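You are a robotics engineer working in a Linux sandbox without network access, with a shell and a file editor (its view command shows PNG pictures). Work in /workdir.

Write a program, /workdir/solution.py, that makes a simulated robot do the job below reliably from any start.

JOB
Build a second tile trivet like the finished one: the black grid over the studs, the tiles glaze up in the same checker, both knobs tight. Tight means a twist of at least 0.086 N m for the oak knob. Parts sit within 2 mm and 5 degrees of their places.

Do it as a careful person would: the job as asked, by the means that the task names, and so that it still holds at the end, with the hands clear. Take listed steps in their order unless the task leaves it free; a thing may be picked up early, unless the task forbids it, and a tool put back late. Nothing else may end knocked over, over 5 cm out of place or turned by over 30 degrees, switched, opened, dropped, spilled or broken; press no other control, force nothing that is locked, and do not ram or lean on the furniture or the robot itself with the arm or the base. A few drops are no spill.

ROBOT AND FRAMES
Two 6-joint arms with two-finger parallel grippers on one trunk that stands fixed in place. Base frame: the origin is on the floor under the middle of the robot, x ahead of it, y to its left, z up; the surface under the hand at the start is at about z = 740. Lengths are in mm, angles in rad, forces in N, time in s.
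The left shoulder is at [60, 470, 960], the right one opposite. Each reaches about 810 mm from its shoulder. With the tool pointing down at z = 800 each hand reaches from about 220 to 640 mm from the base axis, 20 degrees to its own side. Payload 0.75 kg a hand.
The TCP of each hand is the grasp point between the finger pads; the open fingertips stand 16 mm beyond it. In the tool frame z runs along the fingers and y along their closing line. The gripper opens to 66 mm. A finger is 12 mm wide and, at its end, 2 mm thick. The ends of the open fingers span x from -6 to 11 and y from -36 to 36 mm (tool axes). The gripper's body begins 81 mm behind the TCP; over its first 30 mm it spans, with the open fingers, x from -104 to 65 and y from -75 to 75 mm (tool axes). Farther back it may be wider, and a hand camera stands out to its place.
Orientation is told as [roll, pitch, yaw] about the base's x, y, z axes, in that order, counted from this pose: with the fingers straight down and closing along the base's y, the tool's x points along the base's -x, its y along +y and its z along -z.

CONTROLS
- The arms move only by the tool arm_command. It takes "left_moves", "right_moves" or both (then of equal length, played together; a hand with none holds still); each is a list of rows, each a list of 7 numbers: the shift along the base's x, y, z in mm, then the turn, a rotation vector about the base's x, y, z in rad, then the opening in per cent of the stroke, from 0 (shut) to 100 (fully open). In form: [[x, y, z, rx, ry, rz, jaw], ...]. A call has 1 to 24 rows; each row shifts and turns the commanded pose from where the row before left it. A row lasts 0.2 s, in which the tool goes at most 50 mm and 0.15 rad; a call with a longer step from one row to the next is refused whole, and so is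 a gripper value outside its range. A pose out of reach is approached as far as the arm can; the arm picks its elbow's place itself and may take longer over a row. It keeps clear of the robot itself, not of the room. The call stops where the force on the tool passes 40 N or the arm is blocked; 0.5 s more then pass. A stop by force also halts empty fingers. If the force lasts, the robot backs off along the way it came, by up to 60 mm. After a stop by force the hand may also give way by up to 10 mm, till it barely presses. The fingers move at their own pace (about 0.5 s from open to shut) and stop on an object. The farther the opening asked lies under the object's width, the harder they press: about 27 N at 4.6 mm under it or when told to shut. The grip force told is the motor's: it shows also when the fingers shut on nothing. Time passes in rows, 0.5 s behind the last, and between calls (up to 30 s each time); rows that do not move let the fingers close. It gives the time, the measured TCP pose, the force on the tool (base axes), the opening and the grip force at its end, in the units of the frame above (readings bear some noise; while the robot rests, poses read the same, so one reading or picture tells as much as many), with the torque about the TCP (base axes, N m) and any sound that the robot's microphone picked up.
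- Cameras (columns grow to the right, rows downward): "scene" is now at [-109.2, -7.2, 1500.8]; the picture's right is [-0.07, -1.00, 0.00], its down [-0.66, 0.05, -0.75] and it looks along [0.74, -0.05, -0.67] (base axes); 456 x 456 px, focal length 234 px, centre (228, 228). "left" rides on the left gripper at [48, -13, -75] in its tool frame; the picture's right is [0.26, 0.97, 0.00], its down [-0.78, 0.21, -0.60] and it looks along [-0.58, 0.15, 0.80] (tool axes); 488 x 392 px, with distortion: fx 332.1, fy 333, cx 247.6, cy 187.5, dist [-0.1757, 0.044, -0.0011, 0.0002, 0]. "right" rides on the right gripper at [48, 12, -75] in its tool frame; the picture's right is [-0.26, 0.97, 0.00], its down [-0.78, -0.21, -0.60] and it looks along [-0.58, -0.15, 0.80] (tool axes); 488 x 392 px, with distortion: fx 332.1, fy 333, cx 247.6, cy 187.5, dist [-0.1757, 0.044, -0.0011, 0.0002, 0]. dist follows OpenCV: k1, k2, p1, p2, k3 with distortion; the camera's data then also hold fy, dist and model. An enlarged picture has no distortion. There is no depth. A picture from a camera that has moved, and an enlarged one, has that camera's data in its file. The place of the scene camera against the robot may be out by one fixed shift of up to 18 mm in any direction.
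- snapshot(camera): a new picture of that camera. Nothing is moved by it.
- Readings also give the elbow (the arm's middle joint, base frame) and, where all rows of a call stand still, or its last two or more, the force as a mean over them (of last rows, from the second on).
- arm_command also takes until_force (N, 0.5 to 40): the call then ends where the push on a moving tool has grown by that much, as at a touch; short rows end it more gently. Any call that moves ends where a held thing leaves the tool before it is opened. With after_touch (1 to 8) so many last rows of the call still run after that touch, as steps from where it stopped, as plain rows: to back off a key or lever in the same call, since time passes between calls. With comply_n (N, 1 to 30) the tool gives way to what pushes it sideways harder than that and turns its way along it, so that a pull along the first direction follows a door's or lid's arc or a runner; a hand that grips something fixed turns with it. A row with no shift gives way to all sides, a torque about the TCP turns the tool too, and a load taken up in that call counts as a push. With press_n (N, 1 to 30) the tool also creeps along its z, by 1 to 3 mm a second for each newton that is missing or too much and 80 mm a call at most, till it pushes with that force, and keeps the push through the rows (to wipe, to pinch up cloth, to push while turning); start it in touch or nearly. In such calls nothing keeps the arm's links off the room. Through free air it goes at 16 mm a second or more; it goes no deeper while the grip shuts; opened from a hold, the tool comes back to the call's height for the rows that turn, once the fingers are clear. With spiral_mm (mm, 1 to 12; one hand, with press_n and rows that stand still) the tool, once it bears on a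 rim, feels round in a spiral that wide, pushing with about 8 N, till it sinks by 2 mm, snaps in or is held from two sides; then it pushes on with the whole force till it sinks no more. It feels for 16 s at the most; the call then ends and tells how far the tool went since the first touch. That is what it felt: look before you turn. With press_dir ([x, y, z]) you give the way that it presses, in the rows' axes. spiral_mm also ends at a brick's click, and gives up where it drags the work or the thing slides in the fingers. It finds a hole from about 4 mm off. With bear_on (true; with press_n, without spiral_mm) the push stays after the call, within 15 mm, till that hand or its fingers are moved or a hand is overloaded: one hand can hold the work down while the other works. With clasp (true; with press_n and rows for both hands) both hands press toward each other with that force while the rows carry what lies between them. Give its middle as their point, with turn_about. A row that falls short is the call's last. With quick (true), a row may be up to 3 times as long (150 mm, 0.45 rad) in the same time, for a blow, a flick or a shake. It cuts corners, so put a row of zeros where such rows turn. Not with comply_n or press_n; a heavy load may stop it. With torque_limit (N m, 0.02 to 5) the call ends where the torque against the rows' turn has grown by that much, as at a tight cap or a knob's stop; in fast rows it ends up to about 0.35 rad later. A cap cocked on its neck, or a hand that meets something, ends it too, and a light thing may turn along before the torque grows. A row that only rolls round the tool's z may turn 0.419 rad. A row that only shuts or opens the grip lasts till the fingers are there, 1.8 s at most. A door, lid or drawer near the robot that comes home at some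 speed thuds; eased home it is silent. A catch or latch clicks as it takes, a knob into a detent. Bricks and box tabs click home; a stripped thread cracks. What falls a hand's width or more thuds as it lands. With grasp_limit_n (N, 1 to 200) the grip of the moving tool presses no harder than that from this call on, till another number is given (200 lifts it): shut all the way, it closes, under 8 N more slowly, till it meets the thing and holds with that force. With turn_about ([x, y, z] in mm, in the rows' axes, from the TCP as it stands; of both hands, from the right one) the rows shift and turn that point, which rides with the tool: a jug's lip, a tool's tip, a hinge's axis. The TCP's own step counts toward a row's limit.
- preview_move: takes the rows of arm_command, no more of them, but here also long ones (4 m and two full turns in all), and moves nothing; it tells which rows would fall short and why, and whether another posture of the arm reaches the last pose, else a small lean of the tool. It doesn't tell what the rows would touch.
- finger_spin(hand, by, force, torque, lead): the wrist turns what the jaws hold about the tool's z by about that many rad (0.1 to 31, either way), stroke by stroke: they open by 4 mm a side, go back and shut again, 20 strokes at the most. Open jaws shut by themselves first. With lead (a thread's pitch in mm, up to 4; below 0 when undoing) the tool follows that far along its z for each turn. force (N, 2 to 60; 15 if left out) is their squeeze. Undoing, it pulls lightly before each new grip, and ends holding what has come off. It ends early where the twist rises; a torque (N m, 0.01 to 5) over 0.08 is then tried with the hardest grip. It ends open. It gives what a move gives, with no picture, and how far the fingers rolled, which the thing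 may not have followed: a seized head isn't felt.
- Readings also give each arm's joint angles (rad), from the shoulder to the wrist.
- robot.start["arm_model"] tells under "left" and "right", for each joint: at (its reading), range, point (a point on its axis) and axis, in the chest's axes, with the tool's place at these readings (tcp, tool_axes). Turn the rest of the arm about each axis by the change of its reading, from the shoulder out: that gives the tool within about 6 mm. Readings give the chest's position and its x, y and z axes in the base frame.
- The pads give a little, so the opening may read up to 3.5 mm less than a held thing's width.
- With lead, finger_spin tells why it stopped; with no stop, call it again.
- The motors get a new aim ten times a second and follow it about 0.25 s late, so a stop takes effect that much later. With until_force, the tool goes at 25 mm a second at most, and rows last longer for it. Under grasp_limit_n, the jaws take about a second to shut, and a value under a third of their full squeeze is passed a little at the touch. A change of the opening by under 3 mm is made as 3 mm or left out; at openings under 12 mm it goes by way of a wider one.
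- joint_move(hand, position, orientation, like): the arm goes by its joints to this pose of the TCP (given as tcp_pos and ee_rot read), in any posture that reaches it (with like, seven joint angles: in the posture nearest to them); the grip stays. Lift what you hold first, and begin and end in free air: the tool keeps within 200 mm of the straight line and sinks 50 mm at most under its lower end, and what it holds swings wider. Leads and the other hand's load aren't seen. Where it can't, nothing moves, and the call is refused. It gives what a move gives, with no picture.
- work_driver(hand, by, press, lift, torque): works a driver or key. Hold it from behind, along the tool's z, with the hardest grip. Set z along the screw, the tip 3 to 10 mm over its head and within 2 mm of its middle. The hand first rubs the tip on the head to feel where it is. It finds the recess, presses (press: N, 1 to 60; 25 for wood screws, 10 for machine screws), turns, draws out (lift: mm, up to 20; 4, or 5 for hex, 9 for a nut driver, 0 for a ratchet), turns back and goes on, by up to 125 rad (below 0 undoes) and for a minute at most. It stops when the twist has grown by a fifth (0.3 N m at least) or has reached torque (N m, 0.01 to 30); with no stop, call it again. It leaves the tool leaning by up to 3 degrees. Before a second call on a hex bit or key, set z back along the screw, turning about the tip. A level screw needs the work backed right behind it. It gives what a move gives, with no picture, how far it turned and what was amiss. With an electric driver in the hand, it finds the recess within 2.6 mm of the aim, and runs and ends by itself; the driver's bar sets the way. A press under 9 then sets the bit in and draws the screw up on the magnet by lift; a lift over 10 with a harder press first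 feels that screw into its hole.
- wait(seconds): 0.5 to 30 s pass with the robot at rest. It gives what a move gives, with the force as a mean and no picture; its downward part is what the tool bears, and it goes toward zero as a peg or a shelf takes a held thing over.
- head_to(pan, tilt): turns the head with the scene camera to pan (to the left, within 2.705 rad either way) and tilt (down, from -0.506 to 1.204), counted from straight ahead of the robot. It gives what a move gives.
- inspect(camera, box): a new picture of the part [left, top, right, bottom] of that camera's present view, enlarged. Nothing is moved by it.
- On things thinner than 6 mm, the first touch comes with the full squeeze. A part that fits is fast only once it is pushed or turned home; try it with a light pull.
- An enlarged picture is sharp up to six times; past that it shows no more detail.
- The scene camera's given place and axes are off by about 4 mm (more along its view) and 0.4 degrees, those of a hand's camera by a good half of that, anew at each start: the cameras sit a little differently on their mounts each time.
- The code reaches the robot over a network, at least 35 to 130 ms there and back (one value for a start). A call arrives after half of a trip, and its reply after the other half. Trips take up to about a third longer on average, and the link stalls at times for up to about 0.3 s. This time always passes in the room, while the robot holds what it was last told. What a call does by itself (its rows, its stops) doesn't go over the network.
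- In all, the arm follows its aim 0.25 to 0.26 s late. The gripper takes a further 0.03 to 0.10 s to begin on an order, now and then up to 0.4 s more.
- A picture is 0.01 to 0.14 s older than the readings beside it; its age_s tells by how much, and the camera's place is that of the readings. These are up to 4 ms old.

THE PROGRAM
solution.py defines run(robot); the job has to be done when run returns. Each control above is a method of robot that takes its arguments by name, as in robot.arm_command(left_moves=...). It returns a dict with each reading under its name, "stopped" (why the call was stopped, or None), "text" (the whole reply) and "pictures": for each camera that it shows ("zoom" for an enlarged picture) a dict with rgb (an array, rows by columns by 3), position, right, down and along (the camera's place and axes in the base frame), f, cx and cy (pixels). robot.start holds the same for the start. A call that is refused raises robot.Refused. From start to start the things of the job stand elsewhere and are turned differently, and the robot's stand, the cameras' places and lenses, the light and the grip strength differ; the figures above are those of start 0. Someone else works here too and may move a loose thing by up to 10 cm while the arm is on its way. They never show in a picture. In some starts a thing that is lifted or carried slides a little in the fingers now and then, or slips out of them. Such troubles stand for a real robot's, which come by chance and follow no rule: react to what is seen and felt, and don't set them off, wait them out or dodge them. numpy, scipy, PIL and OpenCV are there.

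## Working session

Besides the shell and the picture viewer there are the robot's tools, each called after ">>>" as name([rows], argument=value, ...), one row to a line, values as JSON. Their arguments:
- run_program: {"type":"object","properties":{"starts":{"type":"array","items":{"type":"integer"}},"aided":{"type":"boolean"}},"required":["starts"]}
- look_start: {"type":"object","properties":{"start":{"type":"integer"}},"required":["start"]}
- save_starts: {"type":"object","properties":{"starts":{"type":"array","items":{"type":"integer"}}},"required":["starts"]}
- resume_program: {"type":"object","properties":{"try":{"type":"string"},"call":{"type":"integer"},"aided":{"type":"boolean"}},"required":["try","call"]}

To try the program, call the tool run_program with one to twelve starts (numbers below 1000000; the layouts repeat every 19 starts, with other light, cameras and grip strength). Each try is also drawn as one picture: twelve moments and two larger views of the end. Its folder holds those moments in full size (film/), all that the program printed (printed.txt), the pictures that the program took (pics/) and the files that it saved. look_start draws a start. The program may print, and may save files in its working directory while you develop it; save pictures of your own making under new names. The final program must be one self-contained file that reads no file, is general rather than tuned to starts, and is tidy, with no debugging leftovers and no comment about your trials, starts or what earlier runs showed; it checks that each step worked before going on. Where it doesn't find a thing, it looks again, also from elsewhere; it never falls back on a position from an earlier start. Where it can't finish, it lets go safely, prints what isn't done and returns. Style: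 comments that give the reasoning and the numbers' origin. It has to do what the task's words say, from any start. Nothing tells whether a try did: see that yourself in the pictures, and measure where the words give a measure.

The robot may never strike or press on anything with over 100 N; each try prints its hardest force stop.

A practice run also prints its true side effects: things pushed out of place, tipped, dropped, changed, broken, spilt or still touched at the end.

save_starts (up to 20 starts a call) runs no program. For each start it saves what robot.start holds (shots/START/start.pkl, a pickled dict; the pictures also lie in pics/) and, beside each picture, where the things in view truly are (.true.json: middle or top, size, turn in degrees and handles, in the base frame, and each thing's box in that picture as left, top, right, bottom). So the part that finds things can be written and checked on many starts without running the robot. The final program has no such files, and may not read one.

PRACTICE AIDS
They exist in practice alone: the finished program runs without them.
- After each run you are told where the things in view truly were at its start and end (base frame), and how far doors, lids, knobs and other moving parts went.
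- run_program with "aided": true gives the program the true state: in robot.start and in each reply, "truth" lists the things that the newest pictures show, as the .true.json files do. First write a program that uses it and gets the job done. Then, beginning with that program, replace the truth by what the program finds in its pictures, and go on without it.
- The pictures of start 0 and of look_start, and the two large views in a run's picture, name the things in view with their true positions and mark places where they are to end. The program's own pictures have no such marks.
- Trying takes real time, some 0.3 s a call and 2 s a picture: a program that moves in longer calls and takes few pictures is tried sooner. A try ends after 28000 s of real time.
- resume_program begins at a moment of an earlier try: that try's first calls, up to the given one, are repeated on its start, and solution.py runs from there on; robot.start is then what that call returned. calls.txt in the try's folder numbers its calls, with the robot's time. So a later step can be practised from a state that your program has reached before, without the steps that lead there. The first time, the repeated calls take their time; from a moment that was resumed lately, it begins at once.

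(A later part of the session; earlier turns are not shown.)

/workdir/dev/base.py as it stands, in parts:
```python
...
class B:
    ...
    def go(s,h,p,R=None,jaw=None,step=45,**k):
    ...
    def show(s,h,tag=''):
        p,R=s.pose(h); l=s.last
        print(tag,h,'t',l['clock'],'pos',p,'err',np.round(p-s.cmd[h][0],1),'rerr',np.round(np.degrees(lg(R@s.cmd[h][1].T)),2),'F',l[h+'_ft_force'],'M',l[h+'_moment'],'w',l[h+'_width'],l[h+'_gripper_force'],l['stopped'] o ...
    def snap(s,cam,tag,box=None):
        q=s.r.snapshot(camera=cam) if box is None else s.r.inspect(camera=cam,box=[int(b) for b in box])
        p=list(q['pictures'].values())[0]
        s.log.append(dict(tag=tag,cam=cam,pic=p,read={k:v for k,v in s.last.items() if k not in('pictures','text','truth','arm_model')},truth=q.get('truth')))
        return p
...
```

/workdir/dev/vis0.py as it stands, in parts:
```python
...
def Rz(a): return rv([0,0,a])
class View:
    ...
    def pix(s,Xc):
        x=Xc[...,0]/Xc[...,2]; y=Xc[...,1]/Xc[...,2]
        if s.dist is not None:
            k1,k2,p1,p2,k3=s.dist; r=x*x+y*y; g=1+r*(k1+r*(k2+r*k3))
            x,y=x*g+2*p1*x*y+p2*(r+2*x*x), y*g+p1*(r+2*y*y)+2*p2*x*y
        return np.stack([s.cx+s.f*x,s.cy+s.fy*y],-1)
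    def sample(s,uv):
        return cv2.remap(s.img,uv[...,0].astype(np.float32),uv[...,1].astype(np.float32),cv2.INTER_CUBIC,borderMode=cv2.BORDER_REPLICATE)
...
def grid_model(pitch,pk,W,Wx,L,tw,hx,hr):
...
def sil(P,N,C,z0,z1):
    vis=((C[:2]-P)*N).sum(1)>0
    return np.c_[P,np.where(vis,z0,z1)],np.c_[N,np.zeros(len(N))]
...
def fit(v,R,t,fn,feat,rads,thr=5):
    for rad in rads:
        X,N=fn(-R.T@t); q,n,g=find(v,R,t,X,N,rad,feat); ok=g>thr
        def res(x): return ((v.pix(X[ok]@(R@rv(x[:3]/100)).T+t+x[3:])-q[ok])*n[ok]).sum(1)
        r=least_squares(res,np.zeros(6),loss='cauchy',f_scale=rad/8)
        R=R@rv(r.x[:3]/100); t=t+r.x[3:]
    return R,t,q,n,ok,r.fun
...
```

```bash
cd /workdir; python3 -c "import matplotlib; print(matplotlib.__version__)"; cat > dev/kin.py <<'E'
import numpy as np
from scipy.spatial.transform import Rotation as Rot
R0=np.diag([-1.,1,-1])
def rpy(r,p,y): return Rot.from_euler('xyz',[r,p,y]).as_matrix()@R0
def rv(v): return Rot.from_rotvec(v).as_matrix()
def lg(R): return Rot.from_matrix(R).as_rotvec()
class Kin:
    def __init__(s,start,h):
        m=start['arm_model'][h]; J=[0,1,3,4,5,6]; c=np.array(start['chest position'])
        s.at=np.array(m['at'])[J]; s.pt=np.array(m['point'])[J]+c; ax=np.array(m['axis'])[J]; s.ax=ax/np.linalg.norm(ax,axis=1)[:,None]
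        s.tcp=np.array(m['tcp'])+c; u,_,vt=np.linalg.svd(np.array(m['tool_axes']).T); s.R=u@vt; s.rng=np.array(m['range'])[J]
    def fk(s,q):
        R=np.eye(3);t=np.zeros(3);A=[];P=[]
        for i in range(6):
            A.append(R@s.ax[i]);P.append(R@s.pt[i]+t)
            r=rv(s.ax[i]*(q[i]-s.at[i])); t=t+R@(s.pt[i]-r@s.pt[i]); R=R@r
        p=R@s.tcp+t; A=np.array(A);P=np.array(P)
        return p,R@s.R,np.vstack([np.cross(A,p-P).T,A.T]),P,A
    def ik(s,p,R,q):
        q=np.array(q,float)
        for _ in range(30):
            a,b,J,_,_=s.fk(q); e=np.r_[p-a,lg(R@b.T)]; d=np.linalg.solve(J,e); q+=d*min(1,.3/abs(d).max())
            if abs(d).max()<1e-7: break
        return q
E
cat > m2.py <<'E'
import sys; sys.path.insert(0,'dev')
from vis0 import *
from kin import *
np.set_printoptions(suppress=True,linewidth=200)
L=pickle.load(open('runs/006_start18/log.pkl','rb')); st=pickle.load(open('shots/18/start.pkl','rb')); K=Kin(st,'right'); J=[0,1,3,4,5,6]
for l in L:
    if l['tag'][0]=='r' and l['tag']!='rp':
        r=l['read']; q=np.array(r['right_joint angles'])[J]; p=np.array(r['right_tcp_pos']);R=rpy(*r['right_ee_rot'])
        qc=K.ik(*l['cmd'],q); qm=K.ik(p,R,q)
        print(l['tag'],l['cmd'][0],p,(1000*(qc-qm)).round(1),r['right_ft_force'],(1000*(qm-q)).round(1) if l['tag']=='rw' else '')
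E
python3 m2.py
```

```text
rx0 [ 377.5 -298.   850. ] [ 375.1 -298.   855.6] [  1.1  21.9  -9.8 -10.   -3.4   7.3] [-1.1, 0.4, 3.0] 
rx0 [ 379. -298.  850.] [ 375.2 -298.8  854.3] [  1.4  21.1 -14.1 -10.1  -2.8   9.7] [-3.9, -0.8, 2.1] 
rx0 [ 380.5 -298.   850. ] [ 375.8 -300.   853.4] [  3.7  21.9 -19.2 -11.4  -0.3  10.7] [-4.6, -2.0, 2.2] 
rx0 [ 382. -298.  850.] [ 376.8 -300.7  853.2] [  4.8  23.4 -22.5 -11.4   1.5  11.8] [-7.4, -3.9, 1.1] 
rx0 [ 383.5 -298.   850. ] [ 378.1 -300.1  853.5] [  2.5  24.7 -23.3 -10.2   2.8   8.8] [-8.4, -4.7, 0.9] 
rx0 [ 385. -298.  850.] [ 379.6 -299.4  853.3] [  0.8  23.4 -22.2 -10.2   3.    7.1] [-8.2, -5.0, 0.3] 
rx0 [ 386.5 -298.   850. ] [ 381.7 -300.2  852.8] [  3.6  21.9 -22.2 -10.2   4.4   9.9] [-8.3, -4.5, 0.1] 
rx0 [ 388. -298.  850.] [ 382.8 -299.8  853.1] [  2.1  22.9 -22.6 -10.2   3.8   8.4] [-8.2, -3.8, 0.6] 
rx0 [ 386.5 -298.   850. ] [ 383.  -299.7  853.2] [  4.   19.1 -16.1 -10.2   1.2  10.3] [-4.9, -1.1, -0.1] 
rx0 [ 385. -298.  850.] [ 383.  -299.7  853.2] [  5.9  15.6 -10.6 -10.2  -0.8  12.2] [1.6, 0.9, -0.2] 
rx0 [ 383.5 -298.   850. ] [ 382.3 -299.8  852.9] [  7.7  12.3  -6.8 -11.3  -3.2  14.7] [6.1, 3.0, -0.2] 
rx0 [ 382. -298.  850.] [ 380.8 -299.8  851.7] [  7.2   8.4  -5.8 -10.3  -2.9  15.6] [6.9, 3.6, -0.1] 
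rx0 [ 380.5 -298.   850. ] [ 379.2 -300.2  850.5] [ 7.9  4.7 -5.3 -9.8 -3.4 16. ] [7.2, 4.7, -1.9] 
rx0 [ 379. -298.  850.] [ 377.2 -300.6  849.1] [  9.    2.   -7.1 -11.6  -1.5  18.3] [10.3, 3.8, -2.1] 
rx0 [ 377.5 -298.   850. ] [ 375.2 -300.1  849. ] [ 6.2  1.9 -7.3 -9.4 -2.1 14.1] [10.0, 5.7, -3.3] 
rx0 [ 376. -298.  850.] [ 373.6 -300.4  848.1] [  7.3  -0.4  -7.7 -10.6  -1.2  16. ] [9.6, 4.5, -4.1] 
rx0 [ 374.5 -298.   850. ] [ 371.8 -299.9  849. ] [ 5.2  2.6 -8.3 -9.5 -1.7 13.2] [10.5, 4.9, -3.6] 
rx0 [ 373. -298.  850.] [ 370.4 -299.9  848.7] [  5.9   0.8  -6.9 -10.7  -3.1  14.6] [9.2, 4.4, -3.6] 
rx0 [ 371.5 -298.   850. ] [ 369.6 -300.1  848.9] [  7.3  -0.2  -4.6 -10.7  -4.4  16.1] [9.6, 5.0, -3.7] 
rx0 [ 370. -298.  850.] [ 368.3 -300.8  848.9] [  9.4   0.3  -5.2 -10.7  -4.2  18.2] [9.8, 4.8, -3.6] 
rx0 [ 368.5 -298.   850. ] [ 367.  -300.4  848.9] [  8.7  -0.7  -3.8 -10.8  -4.7  17.5] [10.6, 3.9, -3.4] 
rx0 [ 367. -298.  850.] [ 366.  -301.1  849.3] [ 11.1  -0.1  -3.  -10.8  -6.1  20. ] [9.8, 5.2, -4.0] 
rx0 [ 368.5 -298.   850. ] [ 365.9 -301.2  849.3] [  9.2   3.7  -8.8 -10.8  -4.1  18. ] [7.2, 3.8, -4.6] 
rx0 [ 370. -298.  850.] [ 365.9 -301.2  849.3] [  7.1   7.2 -14.  -10.8  -2.3  15.9] [3.9, 2.4, -2.3] 
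rx0 [ 371.5 -298.   850. ] [ 366.  -301.2  849.4] [  5.2  10.6 -18.8 -10.8  -0.9  14. ] [-2.4, -0.1, -2.6] 
rx0 [ 373. -298.  850.] [ 366.7 -301.2  850. ] [  4.6  15.2 -23.2 -11.8   1.6  12.1] [-3.7, -1.8, -2.2] 
rx0 [ 374.5 -298.   850. ] [ 368.4 -300.5  851.2] [  3.3  18.3 -22.9 -12.2   1.7  11. ] [-5.5, -2.5, -1.8] 
rx0 [ 376. -298.  850.] [ 371.1 -300.1  853. ] [  3.6  21.7 -20.3 -11.4   1.1  10.8] [-7.1, -3.4, -0.5] 
rx1 [ 376.  -296.5  850. ] [ 371.9 -299.4  853.1] [  6.   22.  -20.4 -10.2   2.7  12.5] [-8.2, -5.3, 0.4] 
rx1 [ 376. -295.  850.] [ 371.7 -298.5  852.8] [  7.7  21.6 -21.2 -11.4   2.1  16.9] [-7.7, -4.5, -0.1] 
rx1 [ 376.  -293.5  850. ] [ 372.  -296.2  853.2] [  6.5  22.2 -20.5 -12.4   3.5  16.3] [-6.7, -4.3, 0.9] 
rx1 [ 376. -292.  850.] [ 372.4 -295.1  853.4] [  8.   22.2 -19.7 -12.4   2.7  15.7] [-7.7, -4.3, 0.7] 
rx1 [ 376.  -290.5  850. ] [ 372.  -293.3  853.1] [  6.2  20.7 -18.7 -11.3   0.6  13.2] [-6.5, -3.1, -0.5] 
rx1 [ 376. -289.  850.] [ 372.4 -292.   853.8] [  7.6  23.  -19.2 -12.3   1.6  15.2] [-8.2, -4.7, 0.9] 
rx1 [ 376.  -287.5  850. ] [ 371.6 -290.6  853.3] [  7.2  23.  -21.4 -13.5   2.1  15.6] [-7.9, -4.4, 1.3] 
rx1 [ 376. -286.  850.] [ 371.9 -289.5  853.8] [  8.   24.8 -22.1 -12.2   2.7  15.6] [-7.1, -4.6, 0.0] 
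rx1 [ 376.  -287.5  850. ] [ 372.1 -289.4  853.9] [  4.4  22.4 -18.  -12.2   1.   12. ] [-4.3, -2.2, 2.1] 
rx1 [ 376. -289.  850.] [ 372.4 -289.8  853.9] [  2.3  20.3 -14.7 -12.2  -0.2   9.9] [-4.0, -1.2, 0.9] 
rx1 [ 376.  -290.5  850. ] [ 373.2 -291.2  853.9] [  3.2  18.4 -11.7 -12.2  -1.3   8.8] [0.9, 0.9, 2.3] 
rx1 [ 376. -292.  850.] [ 374.9 -292.4  854.1] [  4.4  16.1  -7.4 -11.5  -0.3   9.6] [3.2, 2.2, 3.1] 
rx1 [ 376.  -293.5  850. ] [ 374.  -293.7  853.1] [  3.1  14.2  -8.7 -12.3  -0.2   8.8] [5.6, 2.6, 0.6] 
rx1 [ 376. -295.  850.] [ 374.5 -295.   852.9] [  2.9  10.9  -4.5 -11.3  -3.9   7.9] [5.2, 3.4, 0.0] 
rx1 [ 376.  -296.5  850. ] [ 374.1 -296.4  852.4] [  2.1  10.7  -6.2 -11.4  -2.    9.2] [6.8, 4.1, -1.2] 
rx1 [ 376. -298.  850.] [ 373.7 -298.4  851.6] [  2.7   8.6  -6.5 -10.9  -3.3   9.5] [6.0, 4.3, -1.5] 
rx1 [ 376.  -299.5  850. ] [ 373.7 -300.2  851.2] [  4.    7.2  -6.  -12.1  -4.1  11.6] [7.7, 5.0, -2.1] 
rx1 [ 376. -301.  850.] [ 372.7 -302.   850. ] [  3.2   5.5  -8.4 -11.7  -3.5  10.6] [8.4, 4.2, -2.3] 
rx1 [ 376.  -302.5  850. ] [ 372.4 -303.3  849.4] [  2.4   3.4  -7.9 -11.7  -4.3   9.8] [9.1, 5.9, -2.7] 
rx1 [ 376. -304.  850.] [ 373.3 -304.7  849.2] [  3.3   2.   -6.5 -11.7  -2.    8.7] [8.5, 4.1, -2.6] 
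rx1 [ 376.  -305.5  850. ] [ 372.9 -305.9  848.4] [  2.1  -0.4  -6.4 -11.7  -2.1   7.5] [8.2, 5.9, -3.3] 
rx1 [ 376. -307.  850.] [ 372.4 -307.3  848.7] [  1.2   1.3  -7.6 -11.7  -2.5   8.6] [9.6, 4.8, -3.2] 
rx1 [ 376.  -305.5  850. ] [ 372.3 -307.3  848.8] [  4.8   3.6 -10.7 -11.7  -1.7  10.2] [7.3, 3.3, -4.6] 
rx1 [ 376. -304.  850.] [ 372.1 -306.9  848.8] [  7.3   5.4 -13.5 -11.7  -0.8  14.7] [5.2, 2.3, -3.7] 
rx1 [ 376.  -302.5  850. ] [ 371.9 -306.   849.2] [  8.5   7.4 -14.9 -11.7  -1.4  15.8] [-0.3, -0.2, -4.0] 
rx1 [ 376. -301.  850.] [ 371.1 -304.4  848.7] [  7.1   8.1 -18.2 -11.8   1.2  14.6] [-3.6, -1.3, -3.5] 
rx1 [ 376.  -299.5  850. ] [ 370.7 -303.7  849.1] [  8.5  12.1 -22.5 -11.7   3.8  17.9] [-0.4, -0.1, -4.3] 
rx1 [ 376. -298.  850.] [ 370.7 -302.   849.8] [  7.9  13.4 -21.5 -11.7   1.6  17.3] [-3.8, -2.4, -3.4] 
rx2 [ 376.  -298.   851.5] [ 370.7 -301.5  850.3] [  6.7  10.7 -21.6 -11.7   4.4  16. ] [-3.3, -2.2, -2.9] 
rx2 [ 376. -298.  853.] [ 370.  -301.7  850.6] [  6.3   6.5 -20.3 -11.9   0.6  15.8] [-1.5, -0.8, -5.5] 
rx2 [ 376.  -298.   854.5] [ 369.6 -301.8  851. ] [  5.3   4.3 -21.6 -10.2   2.3  13.7] [-0.7, -0.8, -6.4] 
rx2 [ 376. -298.  856.] [ 370.2 -301.5  852. ] [  6.4   2.  -20.2 -12.4   4.1  16.1] [-1.4, -0.5, -6.0] 
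rx2 [ 376.  -298.   857.5] [ 369.6 -302.1  852.3] [  6.1  -1.2 -20.5 -10.3   2.2  14.5] [0.2, 0.2, -7.2] 
rx2 [ 376. -298.  859.] [ 370.  -301.6  853.9] [  5.4  -2.4 -18.1 -10.2   1.   13.8] [-0.8, -1.7, -6.6] 
rx2 [ 376.  -298.   860.5] [ 370.2 -301.7  856. ] [  6.4   0.1 -19.2 -11.2   2.3  15.3] [0.7, 0.7, -7.4] 
rx2 [ 376. -298.  862.] [ 369.8 -301.8  856.5] [  6.1  -0.9 -21.9 -11.2   6.   15. ] [1.3, -0.1, -7.3] 
rx2 [ 376.  -298.   860.5] [ 370.  -301.6  856.8] [  5.9   2.1 -18.8 -11.2  -0.   14.7] [1.0, 0.7, -7.2] 
rx2 [ 376. -298.  859.] [ 370.3 -301.5  857. ] [  6.8   5.7 -17.1 -12.8  -3.5  16.6] [1.8, 0.5, -3.5] 
rx2 [ 376.  -298.   857.5] [ 371.7 -300.7  857.2] [  6.1   8.2 -13.8 -11.5  -3.2  15.1] [3.4, 1.0, -2.8] 
rx2 [ 376. -298.  856.] [ 372.5 -300.3  857.1] [  6.3  11.9 -13.3 -12.   -1.4  15.6] [3.0, 2.1, -1.0] 
rx2 [ 376.  -298.   854.5] [ 373.7 -299.6  857.3] [  5.8  14.5 -10.2 -11.3  -1.9  14.7] [3.1, 0.8, 1.0] 
rx2 [ 376. -298.  853.] [ 373.8 -299.5  857.2] [  5.7  18.3 -10.  -11.2  -3.6  14.6] [2.3, 1.8, 1.2] 
rx2 [ 376.  -298.   851.5] [ 374.7 -299.2  857. ] [  5.8  21.4  -9.2 -10.5  -2.1  14.3] [2.0, 1.9, 2.5] 
rx2 [ 376. -298.  850.] [ 375.1 -299.   856.8] [  6.3  24.4  -8.3 -11.6  -3.3  15.6] [2.2, 0.2, 3.9] 
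rx2 [ 376.  -298.   848.5] [ 375.  -299.   855.4] [  6.2  24.9  -8.7 -11.6  -3.5  15.5] [1.5, 0.0, 4.3] 
rx2 [ 376. -298.  847.] [ 374.6 -299.2  853.7] [  6.1  25.7 -10.8 -11.7  -2.2  15.5] [2.2, 0.4, 5.2] 
rx2 [ 376.  -298.   845.5] [ 374.6 -299.2  852.2] [  6.7  24.8  -9.5 -13.   -4.4  16.9] [0.8, 0.9, 4.5] 
rx2 [ 376. -298.  844.] [ 374.9 -298.8  850.6] [  5.5  24.4  -9.3 -11.8  -2.3  14.1] [0.7, 0.5, 4.9] 
rx2 [ 376.  -298.   842.5] [ 375.2 -298.9  849.4] [  6.2  24.5  -8.3 -11.8  -3.5  14.8] [1.1, 0.6, 4.5] 
rx2 [ 376. -298.  841.] [ 375.5 -298.6  847.5] [  5.8  22.7  -7.1 -11.9  -2.8  14.5] [0.8, 0.3, 4.6] 
rx2 [ 376.  -298.   842.5] [ 375.4 -298.7  847.3] [  5.9  19.3  -9.3 -11.9   2.7  14.6] [2.4, 0.1, 1.0] 
rx2 [ 376. -298.  844.] [ 374.3 -299.2  847.2] [  5.1  15.7 -10.5 -10.3   1.3  13.7] [-0.4, 0.2, -0.3] 
rx2 [ 376.  -298.   845.5] [ 373.3 -299.7  847.4] [  5.5  13.7 -13.  -11.6   1.8  14.9] [1.0, -0.4, -1.8] 
rx2 [ 376. -298.  847.] [ 372.2 -300.4  847.4] [  5.7   9.6 -13.3 -11.2  -2.   14.8] [-1.4, -0.8, -3.1] 
rx2 [ 376.  -298.   848.5] [ 371.8 -300.6  847.6] [  5.9   7.6 -15.6 -11.8   1.6  15.4] [1.1, 0.0, -3.8] 
rx2 [ 376. -298.  850.] [ 371.6 -300.9  847.7] [  6.4   4.2 -16.5 -11.8   3.5  14.9] [2.2, 0.5, -5.3] 
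rw [ 376. -298.  850.] [ 371.8 -300.8  848.1] [  6.4   4.5 -15.2 -11.8   2.   14.9] [2.0, 1.3, -5.2] [-0.2  1.1  0.5  0.4  1.4  0.3]
rw [ 376. -298.  850.] [ 371.9 -300.5  848.4] [  6.1   5.3 -15.1 -12.4   2.4  14.9] [2.6, 1.3, -3.8] [0.2 0.3 0.4 0.9 1.  0.3]
rw [ 376. -298.  850.] [ 372.  -300.4  848.7] [  5.9   5.6 -14.3 -12.3   1.3  14.7] [2.2, 1.2, -3.1] [ 0.3  0.  -0.4  0.9  0.1  0.5]Traceback (most recent call last):
  File "<string>", line 1, in <module>
    import matplotlib; print(matplotlib.__version__)
    ^^^^^^^^^^^^^^^^^
ModuleNotFoundError: No module named 'matplotlib'
```

```bash
cd /workdir; cat > m3.py <<'E'
import sys; sys.path.insert(0,'dev')
from vis0 import *
from kin import *
np.set_printoptions(suppress=True,linewidth=200)
run=sys.argv[1]
L=pickle.load(open(run+'/log.pkl','rb'))
par=[56,41.3,172,172,250,48,107,3.5]
feat=lambda c:np.sqrt(np.clip(c[...,0],1,255))*10
Ro=Rz(np.radians(-93));po=np.array([376,-298,761.]);P,N=grid_model(*par)
out=[]
for l in L:
    if 'pic' not in l: continue
    v=View(l['pic'])
    # coarse: search camera rotation
    X,NN=sil(P,N,Ro.T@(v.p-po),0,6); G=feat(cv2.GaussianBlur(v.img,(0,0),1.5))
    R=v.R.T@Ro; t=v.R.T@(po-v.p); best=(-1e9,)
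    def sc(R,t):
        a=v.pix((X+3*NN)@R.T+t);b=v.pix((X-3*NN)@R.T+t)
        ok=(a[:,0]>0)&(a[:,0]<487)&(a[:,1]>0)&(a[:,1]<391)
        f=lambda u:G[np.clip(u[:,1].round().astype(int),0,391),np.clip(u[:,0].round().astype(int),0,487)]
        return (np.clip(f(a)-f(b),-20,20)*ok).sum()
    for a in np.arange(-7,7.1,1):
      for b in np.arange(-7,7.1,1):
        for c in (-3,0,3):
            d=rv(np.radians([a,b,c])); s=sc(d@R,d@t)
            if s>best[0]: best=(s,d@R,d@t)
    R,t,q,n,ok,r=fit(v,*best[1:],lambda C:sil(P,N,C,0,6),feat,(10,8,6,4,3,3),4)
    Rc=Ro@R.T; pc=po-Rc@t
    pr=np.array(l['read']['right_tcp_pos']);Rr=rpy(*l['read']['right_ee_rot'])
    Rtc=Rr.T@v.R; ptc=Rr.T@(v.p-pr)
    Rt=Rc@Rtc.T; pt=pc-Rt@ptc
    out.append(dict(tag=l['tag'],pr=pr,Rr=Rr,pt=pt,Rt=Rt,q=np.array(l['read']['right_joint angles']),med=np.median(abs(r)),n=ok.sum(),fit=(l['pic'],R,t)))
    if len(sys.argv)>2: print(l['tag'],ok.sum(),np.median(abs(r)).round(2),pr,'tcp err',(pt-pr).round(2),np.degrees(lg(Rt@Rr.T)).round(2))
pickle.dump(out,open(run+'/fit.pkl','wb'))
E
python3 m3.py runs/006_start18 v; python3 m3.py runs/006_start37
```

```text
s 251 0.44 [ 374.8 -297.7  858.5] tcp err [ 0.25 -1.89 -0.83] [-2.18 -1.7   0.66]
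x0 248 0.51 [ 375.2 -298.8  854.3] tcp err [ 0.3  -2.03 -0.92] [-2.17 -1.73  0.71]
x0 245 0.53 [ 376.8 -300.7  853.2] tcp err [ 0.65 -1.76 -1.27] [-2.27 -1.73  0.65]
x0 231 0.54 [ 379.6 -299.4  853.3] tcp err [ 0.17 -1.87 -1.06] [-2.23 -1.75  0.64]
x0 230 0.46 [ 382.8 -299.8  853.1] tcp err [ 0.25 -1.66 -0.85] [-2.18 -1.76  0.64]
x0 225 0.46 [ 383.  -299.7  853.2] tcp err [-0.71 -1.65 -1.06] [-2.24 -2.2   0.81]
x0 235 0.53 [ 380.8 -299.8  851.7] tcp err [ 0.5  -2.02 -1.18] [-2.22 -1.75  0.7 ]
x0 242 0.5 [ 377.2 -300.6  849.1] tcp err [ 0.75 -1.82 -1.14] [-2.22 -1.71  0.68]
x0 245 0.47 [ 373.6 -300.4  848.1] tcp err [ 0.87 -2.14 -0.81] [-2.14 -1.63  0.72]
x0 246 0.41 [ 370.4 -299.9  848.7] tcp err [ 0.54 -1.94 -1.32] [-2.18 -1.72  0.77]
x0 255 0.44 [ 368.3 -300.8  848.9] tcp err [ 0.77 -1.82 -1.04] [-2.19 -1.74  0.79]
x0 263 0.56 [ 366.  -301.1  849.3] tcp err [ 0.51 -1.97 -1.37] [-2.14 -1.78  0.83]
x0 262 0.5 [ 365.9 -301.2  849.3] tcp err [ 0.53 -1.96 -1.35] [-2.11 -1.76  0.85]
x0 259 0.52 [ 366.7 -301.2  850. ] tcp err [ 0.7  -2.03 -1.14] [-2.14 -1.68  0.84]
x0 254 0.48 [ 371.1 -300.1  853. ] tcp err [ 0.74 -1.59 -1.19] [-2.18 -1.67  0.71]
x1 253 0.47 [ 371.7 -298.5  852.8] tcp err [ 0.54 -1.75 -1.03] [-2.16 -1.7   0.72]
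x1 246 0.48 [ 372.4 -295.1  853.4] tcp err [ 0.72 -1.78 -1.42] [-2.28 -1.77  0.61]
x1 250 0.46 [ 372.4 -292.   853.8] tcp err [ 0.95 -2.01 -1.12] [-2.1  -1.69  0.67]
x1 253 0.43 [ 371.9 -289.5  853.8] tcp err [ 0.76 -1.85 -1.34] [-2.16 -1.72  0.64]
x1 253 0.42 [ 372.4 -289.8  853.9] tcp err [ 0.7  -1.93 -1.32] [-2.14 -1.76  0.64]
x1 246 0.47 [ 374.9 -292.4  854.1] tcp err [ 0.59 -2.17 -0.93] [-2.08 -1.66  0.7 ]
x1 247 0.42 [ 374.5 -295.   852.9] tcp err [ 0.6  -1.71 -1.21] [-2.19 -1.71  0.65]
x1 243 0.45 [ 373.7 -298.4  851.6] tcp err [ 0.45 -1.9  -1.24] [-2.22 -1.8   0.73]
x1 255 0.48 [ 372.7 -302.   850. ] tcp err [ 0.81 -1.68 -1.23] [-2.13 -1.68  0.76]
x1 248 0.51 [ 373.3 -304.7  849.2] tcp err [ 0.33 -1.89 -1.19] [-2.14 -1.71  0.77]
x1 237 0.44 [ 372.4 -307.3  848.7] tcp err [ 0.56 -1.52 -1.21] [-2.23 -1.69  0.76]
x1 241 0.5 [ 372.1 -306.9  848.8] tcp err [ 0.59 -1.53 -1.2 ] [-2.22 -1.67  0.75]
x1 247 0.46 [ 371.1 -304.4  848.7] tcp err [ 0.64 -1.87 -1.18] [-2.2  -1.69  0.69]
x1 253 0.48 [ 370.7 -302.   849.8] tcp err [ 0.7  -1.82 -1.08] [-2.11 -1.66  0.73]
x2 252 0.45 [ 370.  -301.7  850.6] tcp err [ 0.96 -1.99 -1.23] [-2.12 -1.64  0.79]
x2 247 0.44 [ 370.2 -301.5  852. ] tcp err [ 0.67 -2.07 -1.26] [-2.22 -1.76  0.71]
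x2 251 0.47 [ 370.  -301.6  853.9] tcp err [ 0.83 -1.88 -1.18] [-2.2  -1.74  0.71]
x2 253 0.46 [ 369.8 -301.8  856.5] tcp err [ 0.93 -2.03 -1.35] [-2.22 -1.7   0.67]
x2 253 0.52 [ 370.3 -301.5  857. ] tcp err [ 0.71 -1.93 -1.42] [-2.27 -1.77  0.65]
x2 257 0.54 [ 372.5 -300.3  857.1] tcp err [ 0.78 -2.12 -1.31] [-2.19 -1.69  0.67]
x2 253 0.6 [ 373.8 -299.5  857.2] tcp err [ 0.33 -1.68 -1.31] [-2.23 -1.87  0.73]
x2 254 0.49 [ 375.1 -299.   856.8] tcp err [ 0.42 -1.65 -1.43] [-2.22 -1.74  0.66]
x2 238 0.48 [ 374.6 -299.2  853.7] tcp err [ 0.56 -1.54 -1.03] [-2.26 -1.72  0.62]
x2 237 0.48 [ 374.9 -298.8  850.6] tcp err [ 0.52 -1.61 -1.36] [-2.25 -1.77  0.61]
x2 241 0.53 [ 375.5 -298.6  847.5] tcp err [ 0.57 -1.63 -1.24] [-2.23 -1.7   0.66]
x2 248 0.5 [ 374.3 -299.2  847.2] tcp err [ 0.69 -1.78 -1.29] [-2.11 -1.68  0.78]
x2 248 0.47 [ 372.2 -300.4  847.4] tcp err [ 0.63 -1.83 -1.23] [-2.17 -1.65  0.73]
x2 247 0.44 [ 371.6 -300.9  847.7] tcp err [ 0.74 -1.95 -1.05] [-2.12 -1.68  0.73]
p 336 0.27 [ 226.9 -360.1  877.9] tcp err [ 4.04 -1.68 -2.96] [-1.65 -1.13  0.92]
p 401 0.54 [ 344.9 -361.1  916.2] tcp err [ 2.58 -0.74  0.38] [-2.54 -0.62  0.72]
p 323 0.44 [ 313.1 -435.7  848.9] tcp err [-5.62  4.26 -1.07] [-1.31  1.06  1.29]
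p 336 0.37 [ 379.6 -283.1  896. ] tcp err [ 0.16 -3.29 -4.82] [-2.91  1.09  0.91]
p 374 0.36 [ 399.4 -170.5  847.4] tcp err [ 3.4  -3.13  2.84] [-2.03 -2.18  0.62]
p 386 0.32 [ 412.3 -260.9  912.6] tcp err [-0.26 -1.76 -3.12] [-3.7  -0.44  0.48]
p 381 0.51 [ 261.  -314.1  874. ] tcp err [ 2.08 -2.32 -2.04] [-1.74 -1.37  0.74]
p 396 0.61 [ 357.9 -210.8  870.4] tcp err [ 1.85 -5.81 -0.03] [-1.2  -1.41  0.7 ]
p 373 0.43 [ 292.7 -313.1  860.3] tcp err [ 2.61 -2.55 -1.12] [-1.48 -1.06  1.16]
p 391 0.4 [ 319.6 -437.7  871.4] tcp err [-3.64 -1.25 -1.23] [-1.56  0.73  0.96]
p 334 0.41 [ 331.3 -396.4  852.9] tcp err [-2.73  0.53 -0.63] [-1.76  0.13  1.01]
p 304 0.61 [ 385.1 -260.6  852.1] tcp err [ 2.38 -3.64 -1.28] [-2.31 -0.3   0.75]
p 345 0.39 [ 258.1 -246.3  841.6] tcp err [ 5.85 -1.93 -1.78] [-1.39 -2.12  1.1 ]
p 277 0.23 [ 324.7 -342.7  844. ] tcp err [ 0.19  0.17 -1.33] [-1.34 -0.51  1.3 ]
p 407 0.38 [ 343.  -254.6  904.3] tcp err [ 2.13 -4.35 -0.57] [-2.46 -1.68  0.56]
p 371 0.48 [ 363.  -230.1  881.6] tcp err [ 1.35 -6.39 -0.28] [-1.24 -1.05  0.69]
p 373 0.56 [ 313.4 -315.2  874.4] tcp err [ 0.71 -1.81 -0.9 ] [-2.37 -1.36  0.75]
p 360 0.45 [ 352.6 -349.7  909.5] tcp err [ 0.48 -1.54  0.23] [-2.81 -1.75  0.38]
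p 440 0.41 [ 306.7 -282.1  936.8] tcp err [ 0.27 -0.69 -1.07] [-2.27 -3.63  0.53]
p 337 0.47 [ 376.9 -393.2  863. ] tcp err [-4.12  0.91 -0.92] [-2.11  0.51  1.05]
p 340 0.41 [ 307.7 -244.   845. ] tcp err [ 3.46 -1.46 -0.29] [-1.28 -1.6   1.23]
p 353 0.38 [ 312.1 -326.1  884. ] tcp err [ 1.67 -2.79 -2.13] [-2.21 -1.49  0.81]
p 306 0.36 [ 260.5 -363.   844.9] tcp err [ 1.67  0.61 -1.53] [-0.92 -0.44  1.47]
p 387 0.38 [ 321.8 -259.1  873.4] tcp err [ 0.66 -5.37 -1.53] [-2.64 -1.44  0.92]
p 344 0.42 [ 356.4 -243.9  857.3] tcp err [ 1.81 -3.17  0.42] [-1.82 -1.24  0.88]
p 294 0.41 [ 354.1 -300.8  884.8] tcp err [-0.07 -4.46 -3.43] [-2.59  0.99  0.83]
p 351 0.41 [ 335.8 -293.7  869.1] tcp err [ 0.41 -3.3  -1.83] [-2.07 -1.75  0.76]
p 384 0.42 [ 356.9 -236.7  890.1] tcp err [ 0.66 -4.5  -1.93] [-2.76 -0.93  0.69]
p 357 0.4 [ 339.9 -317.3  881.1] tcp err [-0.   -3.07 -1.9 ] [-2.4  -1.73  0.71]
p 336 0.45 [ 342.8 -433.6  850.6] tcp err [-5.58  1.25 -0.55] [-1.65  1.18  1.18]
```

```bash
cd /workdir; cat > m4.py <<'E'
import sys; sys.path.insert(0,'dev')
from vis0 import *
from kin import *
np.set_printoptions(suppress=True,linewidth=200)
st=pickle.load(open('shots/18/start.pkl','rb')); K=Kin(st,'right'); J=[0,1,3,4,5,6]
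for run in ('runs/006_start18','runs/006_start37'):
  D=[d for d in pickle.load(open(run+'/fit.pkl','rb')) if d['tag']=='p']
  for d in D:
    q=K.ik(d['pr'],d['Rr'],d['q'][J]); p,R,Jm,P,A=K.fk(q); d['J']=Jm; d['qq']=q
    # gravity lever arms of: elbow, wrist, hand centre
    pts=[P[2],P[4],p-R[:,2]*110+R[:,0]*-20]; m=[1.2,1.0,0.8]; first=[2,4,6]
    d['tau']=np.array([sum(mm*9.8*np.cross(x-P[i],[0,0,-1])@A[i]/1000 for x,mm,f in zip(pts,m,first) if i<f) for i in range(6)])
  for mode in ('off','off+flex'):
    def res(x):
        out=[]
        for d in D:
            dq=x[:6]/1000+(x[15:21]/1000*d['tau'] if mode!='off' else 0)
            e=d['J']@dq; R=d['Rr']; e=e+np.r_[R@x[6:9],R@x[9:12]/1000]
            e[:3]+=np.cross(R@x[9:12]/1000,-R@[48,12,-75])
            e[:2]+=x[12:14]; e[5]+=x[14]/1000; e[:3]+=np.cross([0,0,x[14]/1000],d['pr']-[376,-298,761])
            out.append(np.r_[d['pt']-d['pr']-e[:3],3*np.degrees(lg(d['Rt']@R.T)-e[3:])])
        return np.r_[np.concatenate(out),x[:6]/100,x[6:9]/5,x[9:12]/8,x[12:14]/.5,x[14]/8,x[15:]/100]
    r=least_squares(res,np.zeros(21),loss='soft_l1',f_scale=.5)
    e=r.fun[:6*len(D)].reshape(-1,6)
    print(mode,'off',r.x[:6].round(1),'cam',r.x[6:12].round(1),'grid',r.x[12:15].round(1),'flex',r.x[15:].round(1)); print('   rms',np.sqrt((e**2).mean(0)).round(2),'med',np.median(abs(e),0).round(2))
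  print('tau',np.array([d['tau'] for d in D]).min(0).round(2),np.array([d['tau'] for d in D]).max(0).round(2))
  print('mean err',np.mean([d['pt']-d['pr'] for d in D],0).round(1),np.degrees(np.mean([lg(d['Rt']@d['Rr'].T) for d in D],0)).round(1))
E
python3 m4.py
```

```text
off off [ 14.7  -8.1   8.1 -46.6   2.7  33.4] cam [-1.9  1.4  1.4  1.8 -2.3 -0. ] grid [1.4 0.1 4.2] flex [0. 0. 0. 0. 0. 0.]
   rms [1.03 1.06 1.13 1.13 1.21 0.37] med [0.59 0.73 0.84 0.63 0.47 0.3 ]
off+flex off [ 13.3  -1.2  13.5 -46.    2.9  33.1] cam [-2.   1.3  1.3  2.6 -2.2 -0. ] grid [0.3 0.1 5.8] flex [ 0.  -0.5 -2.1 -9.7 -3.3  1.5]
   rms [1.07 1.03 1.11 1.12 1.18 0.34] med [0.6  0.8  0.76 0.64 0.45 0.27]
tau [ 0.    2.33  3.41 -0.28 -0.28 -0.  ] [ 0.   11.12  4.74  0.25  0.4   0.  ]
mean err [ 0.6 -2.1 -1.2] [-2.  -0.9  0.9]
off off [ 13.4  -5.3   5.9 -47.5   1.6  32.2] cam [-2.  -0.6  5.3 -0.3  3.5  0.2] grid [ 0.2  0.1 -0.3] flex [0. 0. 0. 0. 0. 0.]
   rms [2.5  2.25 3.45 3.31 2.58 0.69] med [0.36 0.66 0.71 0.62 0.36 0.23]
off+flex off [ 13.5  -1.2  10.4 -47.3   0.8  32.3] cam [-2.1 -0.6  5.2  0.3  4.1  0.2] grid [0.  0.  0.1] flex [ -0.   -0.4  -1.2 -11.6   1.2   7.6]
   rms [2.5  2.26 3.44 3.24 2.58 0.69] med [0.41 0.55 0.93 0.49 0.41 0.23]
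tau [ 0.    2.21  3.4  -0.28 -0.28 -0.  ] [ 0.   11.11  4.74  0.25  0.4   0.  ]
mean err [-0.2 -3.1 -4.8] [-1.8 -0.7  0.6]
```

```bash
cd /workdir; cat > m5.py <<'E'
import sys; sys.path.insert(0,'dev')
from vis0 import *
from kin import *
np.set_printoptions(suppress=True,linewidth=200)
st=pickle.load(open('shots/18/start.pkl','rb')); K=Kin(st,'right'); J=[0,1,3,4,5,6]
for run in ('runs/006_start18','runs/006_start37'):
  L=pickle.load(open(run+'/log.pkl','rb'))
  for kind in ('rx','rp'):
    E=[];T=[]
    for l in L:
      if l['tag'][:2]==kind:
        r=l['read']; q=np.array(r['right_joint angles'])[J]; p=np.array(r['right_tcp_pos']);R=rpy(*r['right_ee_rot'])
        pc,Rc=l['cmd']
        qc=K.ik(pc,Rc@rpy(*st['right_ee_rot']).T@R0 if 0 else Rc,q); qm=K.ik(p,R,q); Jm=K.fk(qm)[2]
        E.append(1000*(qc-qm)); T.append(-Jm.T@np.r_[np.array(r['right_ft_force'])/1000,r['right_moment']])
    E=np.array(E);T=np.array(T)
    print(run,kind)
    for i in range(6):
        a=np.polyfit(T[:,i],E[:,i],1); print('  j',i,'mrad/Nm %.2f off %.1f'%tuple(a),'res %.2f'%np.std(E[:,i]-np.polyval(a,T[:,i])),'tau',np.percentile(T[:,i],[5,25,75,95]).round(2),'e',np.percentile(E[:,i],[5,25,75,95]).round(1))
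E
python3 m5.py
cat > m6.py <<'E'
import sys; sys.path.insert(0,'dev')
from vis0 import *
ims=[]
for s in range(19):
    d=pickle.load(open(f'shots/{s}/start.pkl','rb')); v=View(d['pictures']['scene'])
    ys,xs=np.meshgrid(np.arange(600,-700,-3.),np.arange(700,100,-3.)); X=np.dstack([xs,ys,xs*0+740])
    im=np.clip(v.sample(v.pix((X-v.p)@v.R)),0,255).astype(np.uint8).copy()
    for x in (200,250,300): cv2.line(im,(0,int((700-x)/3)),(440,int((700-x)/3)),(0,255,255) if x==250 else (0,120,255),1)
    cv2.line(im,(200,0),(200,200),(0,120,255),1)
    cv2.putText(im,str(s),(5,20),0,0.7,(255,0,0),2); ims.append(im)
ims.append(ims[0]*0)
cv2.imwrite('v/a.png',np.vstack([np.hstack(ims[i*4:i*4+4]) for i in range(5)])[:,:,::-1])
E
python3 m6.py
```

```text
runs/006_start18 rx
  j 0 mrad/Nm 3.68 off 5.6 res 1.96 tau [-0.36 -0.14  0.13  0.27] e [2.1 4.  6.9 8.6]
  j 1 mrad/Nm 4.47 off 13.8 res 7.73 tau [-2.19 -0.87  0.18  1.5 ] e [-0.4  4.1 21.7 24.7]
  j 2 mrad/Nm 2.58 off -14.0 res 2.12 tau [-3.22 -1.71  2.3   3.36] e [-22.5 -19.8  -8.2  -5.2]
  j 3 mrad/Nm 0.62 off -11.3 res 0.82 tau [-0.13 -0.04  0.09  0.17] e [-12.4 -11.8 -10.7 -10.1]
  j 4 mrad/Nm -1.51 off -0.2 res 2.10 tau [-1.66 -0.71  1.25  1.96] e [-4.3 -3.   1.7  3.8]
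  j 5 mrad/Nm 52.46 off 12.5 res 2.66 tau [-0.03  0.    0.04  0.07] e [ 8.4 10.8 15.6 17.8]
runs/006_start18 rp
  j 0 mrad/Nm 2.54 off 10.0 res 8.93 tau [-0.62 -0.05  0.28  0.6 ] e [-2.2  2.6 17.3 21.7]
  j 1 mrad/Nm -3.96 off 13.1 res 9.50 tau [-0.9  -0.51  0.12  1.21] e [-0.9  7.6 22.5 27.9]
  j 2 mrad/Nm 3.84 off -4.1 res 12.69 tau [-3.28 -2.96  2.53  3.32] e [-28.2 -21.8   6.6  23.4]
  j 3 mrad/Nm -0.32 off -10.0 res 31.07 tau [-0.34 -0.15  0.2   0.32] e [-37.2 -23.2   7.3  20.6]
  j 4 mrad/Nm -3.43 off -14.5 res 20.18 tau [-1.9  -1.51  1.43  2.01] e [-51.1 -24.9   3.2  11.9]
  j 5 mrad/Nm -205.18 off 13.6 res 31.06 tau [-0.07 -0.05  0.03  0.07] e [-11.6  -6.   18.4  48.9]
runs/006_start37 rx
  j 0 mrad/Nm 5.72 off 3.7 res 2.55 tau [-0.39 -0.12  0.12  0.29] e [-1.6  1.5  5.9  7.6]
  j 1 mrad/Nm 3.85 off 17.9 res 8.21 tau [-2.02 -0.79  0.24  1.28] e [ 3.9  8.4 26.2 29.1]
  j 2 mrad/Nm 2.60 off -13.5 res 2.50 tau [-3.27 -1.81  2.46  3.39] e [-22.8 -19.9  -7.3  -4.3]
  j 3 mrad/Nm -2.28 off -9.8 res 1.06 tau [-0.21 -0.09  0.05  0.13] e [-11.3 -10.6  -9.   -7.6]
  j 4 mrad/Nm -1.12 off -3.7 res 2.43 tau [-1.65 -0.69  1.25  2.  ] e [-8.  -6.1 -1.9  0.6]
  j 5 mrad/Nm 80.71 off 9.4 res 3.10 tau [-0.04 -0.03  0.01  0.04] e [ 3.1  5.6 11.8 14.3]
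runs/006_start37 rp
  j 0 mrad/Nm 2.65 off 9.8 res 8.32 tau [-0.65 -0.24  0.25  0.63] e [-3.5  4.8 16.7 20.9]
  j 1 mrad/Nm -1.24 off 19.8 res 9.76 tau [-0.62 -0.5   0.2   1.35] e [ 6.2 11.7 28.8 35.1]
  j 2 mrad/Nm 3.44 off -6.3 res 13.08 tau [-3.18 -2.99  2.71  3.29] e [-28.7 -20.1   3.2  22.4]
  j 3 mrad/Nm 9.21 off -10.4 res 27.32 tau [-0.32 -0.17  0.16  0.47] e [-41.4 -23.4   4.9  21. ]
  j 4 mrad/Nm -3.14 off -17.1 res 21.42 tau [-1.88 -1.55  1.61  1.99] e [-58.7 -27.9  -0.5   9. ]
  j 5 mrad/Nm -192.10 off 13.3 res 26.99 tau [-0.05 -0.03  0.04  0.06] e [-19.5  -0.5  17.9  55.3]
```

View /workdir/v/a.png

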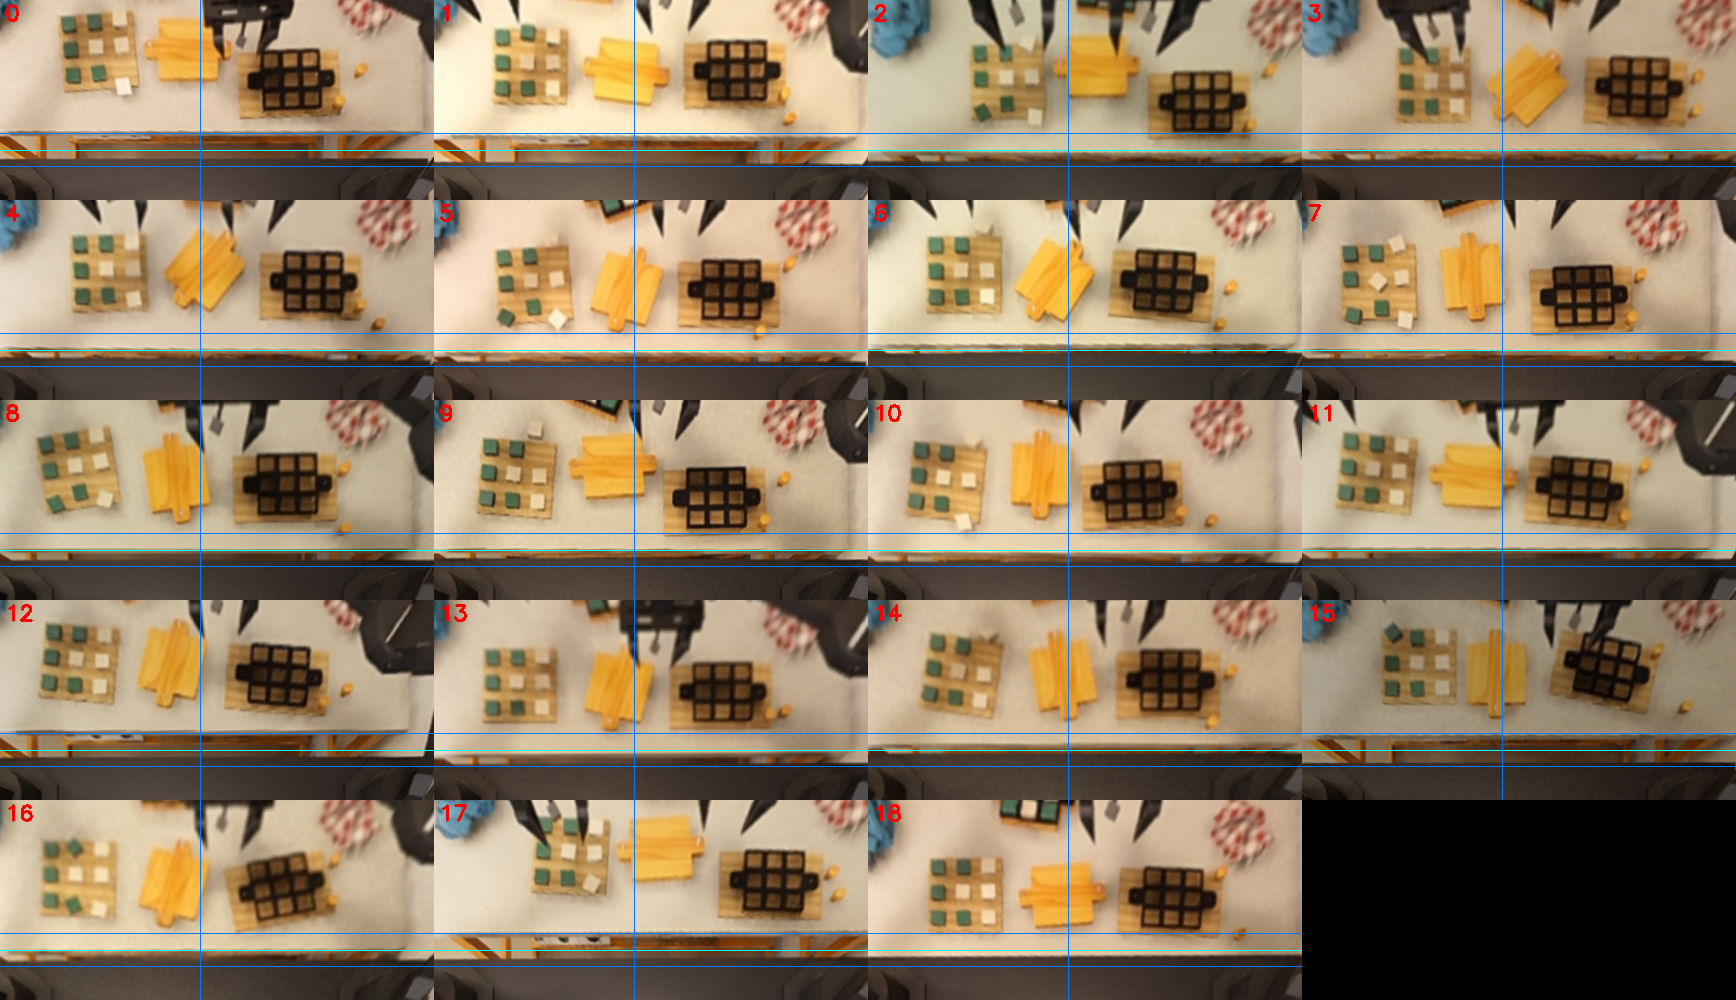

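```bash
cd /workdir; cat > dev/e3.py <<'E'
def run(robot):
    b=B(robot); h='left'
    print(robot.preview_move(left_moves=[[0,0,0,0,0,0,100]])['text'])
    print(robot.preview_move(left_moves=[[400,0,0,0,0,0,100]])['text'])
    def jm(p,R):
        b.last=robot.joint_move(hand=h,position=list(map(float,p)),orientation=list(Rot.from_matrix(R@R0.T).as_euler('xyz'))); b.cmd[h]=(np.array(p,float),R); b.show(h,'jm')
    b.go('right',[300,-450,1100],rpy(0,0,0))
    jm([420,300,950],rpy(0,0,0)); print(b.last['text'][:200])
    jm([420,300,950],rpy(0,0,0))
    for d in ([20,20,20],[-20,-20,-20],[20,-20,20],[-20,20,-20]):
        b.go(h,b.cmd[h][0]+d); b.show(h)
    P=[t for t in robot.start['truth'] if 'plinth' in t['name']][0]
    a=np.radians(P['yaw']); u=np.array([np.cos(a),np.sin(a),0]); c=np.r_[P['centre'][:2],0]
    if u[0]>0: u=-u
    g=c+106*u; yaw=np.arctan2(-u[1],-u[0])
    b.go(h,g+[0,0,850],rpy(0,0,yaw)); b.show(h); b.snap(h,'a')
    b.go(h,g+[0,0,790]); b.show(h); b.snap(h,'a')
    b.go(h,g+[0,0,735],step=5,until_force=8); b.show(h,'touch'); print(b.last['text'][:300])
    for i in range(2):
        b.last=robot.arm_command(left_moves=[[0,0,0,0,0,0,100]]); b.show(h,'zero')
    b.last=robot.arm_command(left_moves=[[0,0,30,0,0,0,100]]); b.show(h,'up30')
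    b.last=robot.arm_command(left_moves=[[0,0,-15,0,0,0,100]]); b.show(h,'down15')
    jm(g+[0,0,790],rpy(0,0,yaw))
    b.go(h,g+[0,0,760]); b.show(h)
    b.go(h,g+[0,0,760],jaw=0); b.show(h,'grip');b.snap(h,'a')
    for k in range(1,5):
        y2=yaw+(-np.pi/2-yaw)*k/4; c2=c+(np.array([350,90,0])-c)*k/4
        b.go(h,c2-106*np.array([np.cos(y2),np.sin(y2),0])+[0,0,760],rpy(0,0,y2),step=10); b.show(h,'drag')
    b.snap(h,'a')
    b.go(h,b.cmd[h][0],jaw=100); b.go(h,b.cmd[h][0]+[0,0,100]); b.snap('scene','s')
E
cat dev/base.py dev/e3.py > solution.py
```

```text
(no output)
```

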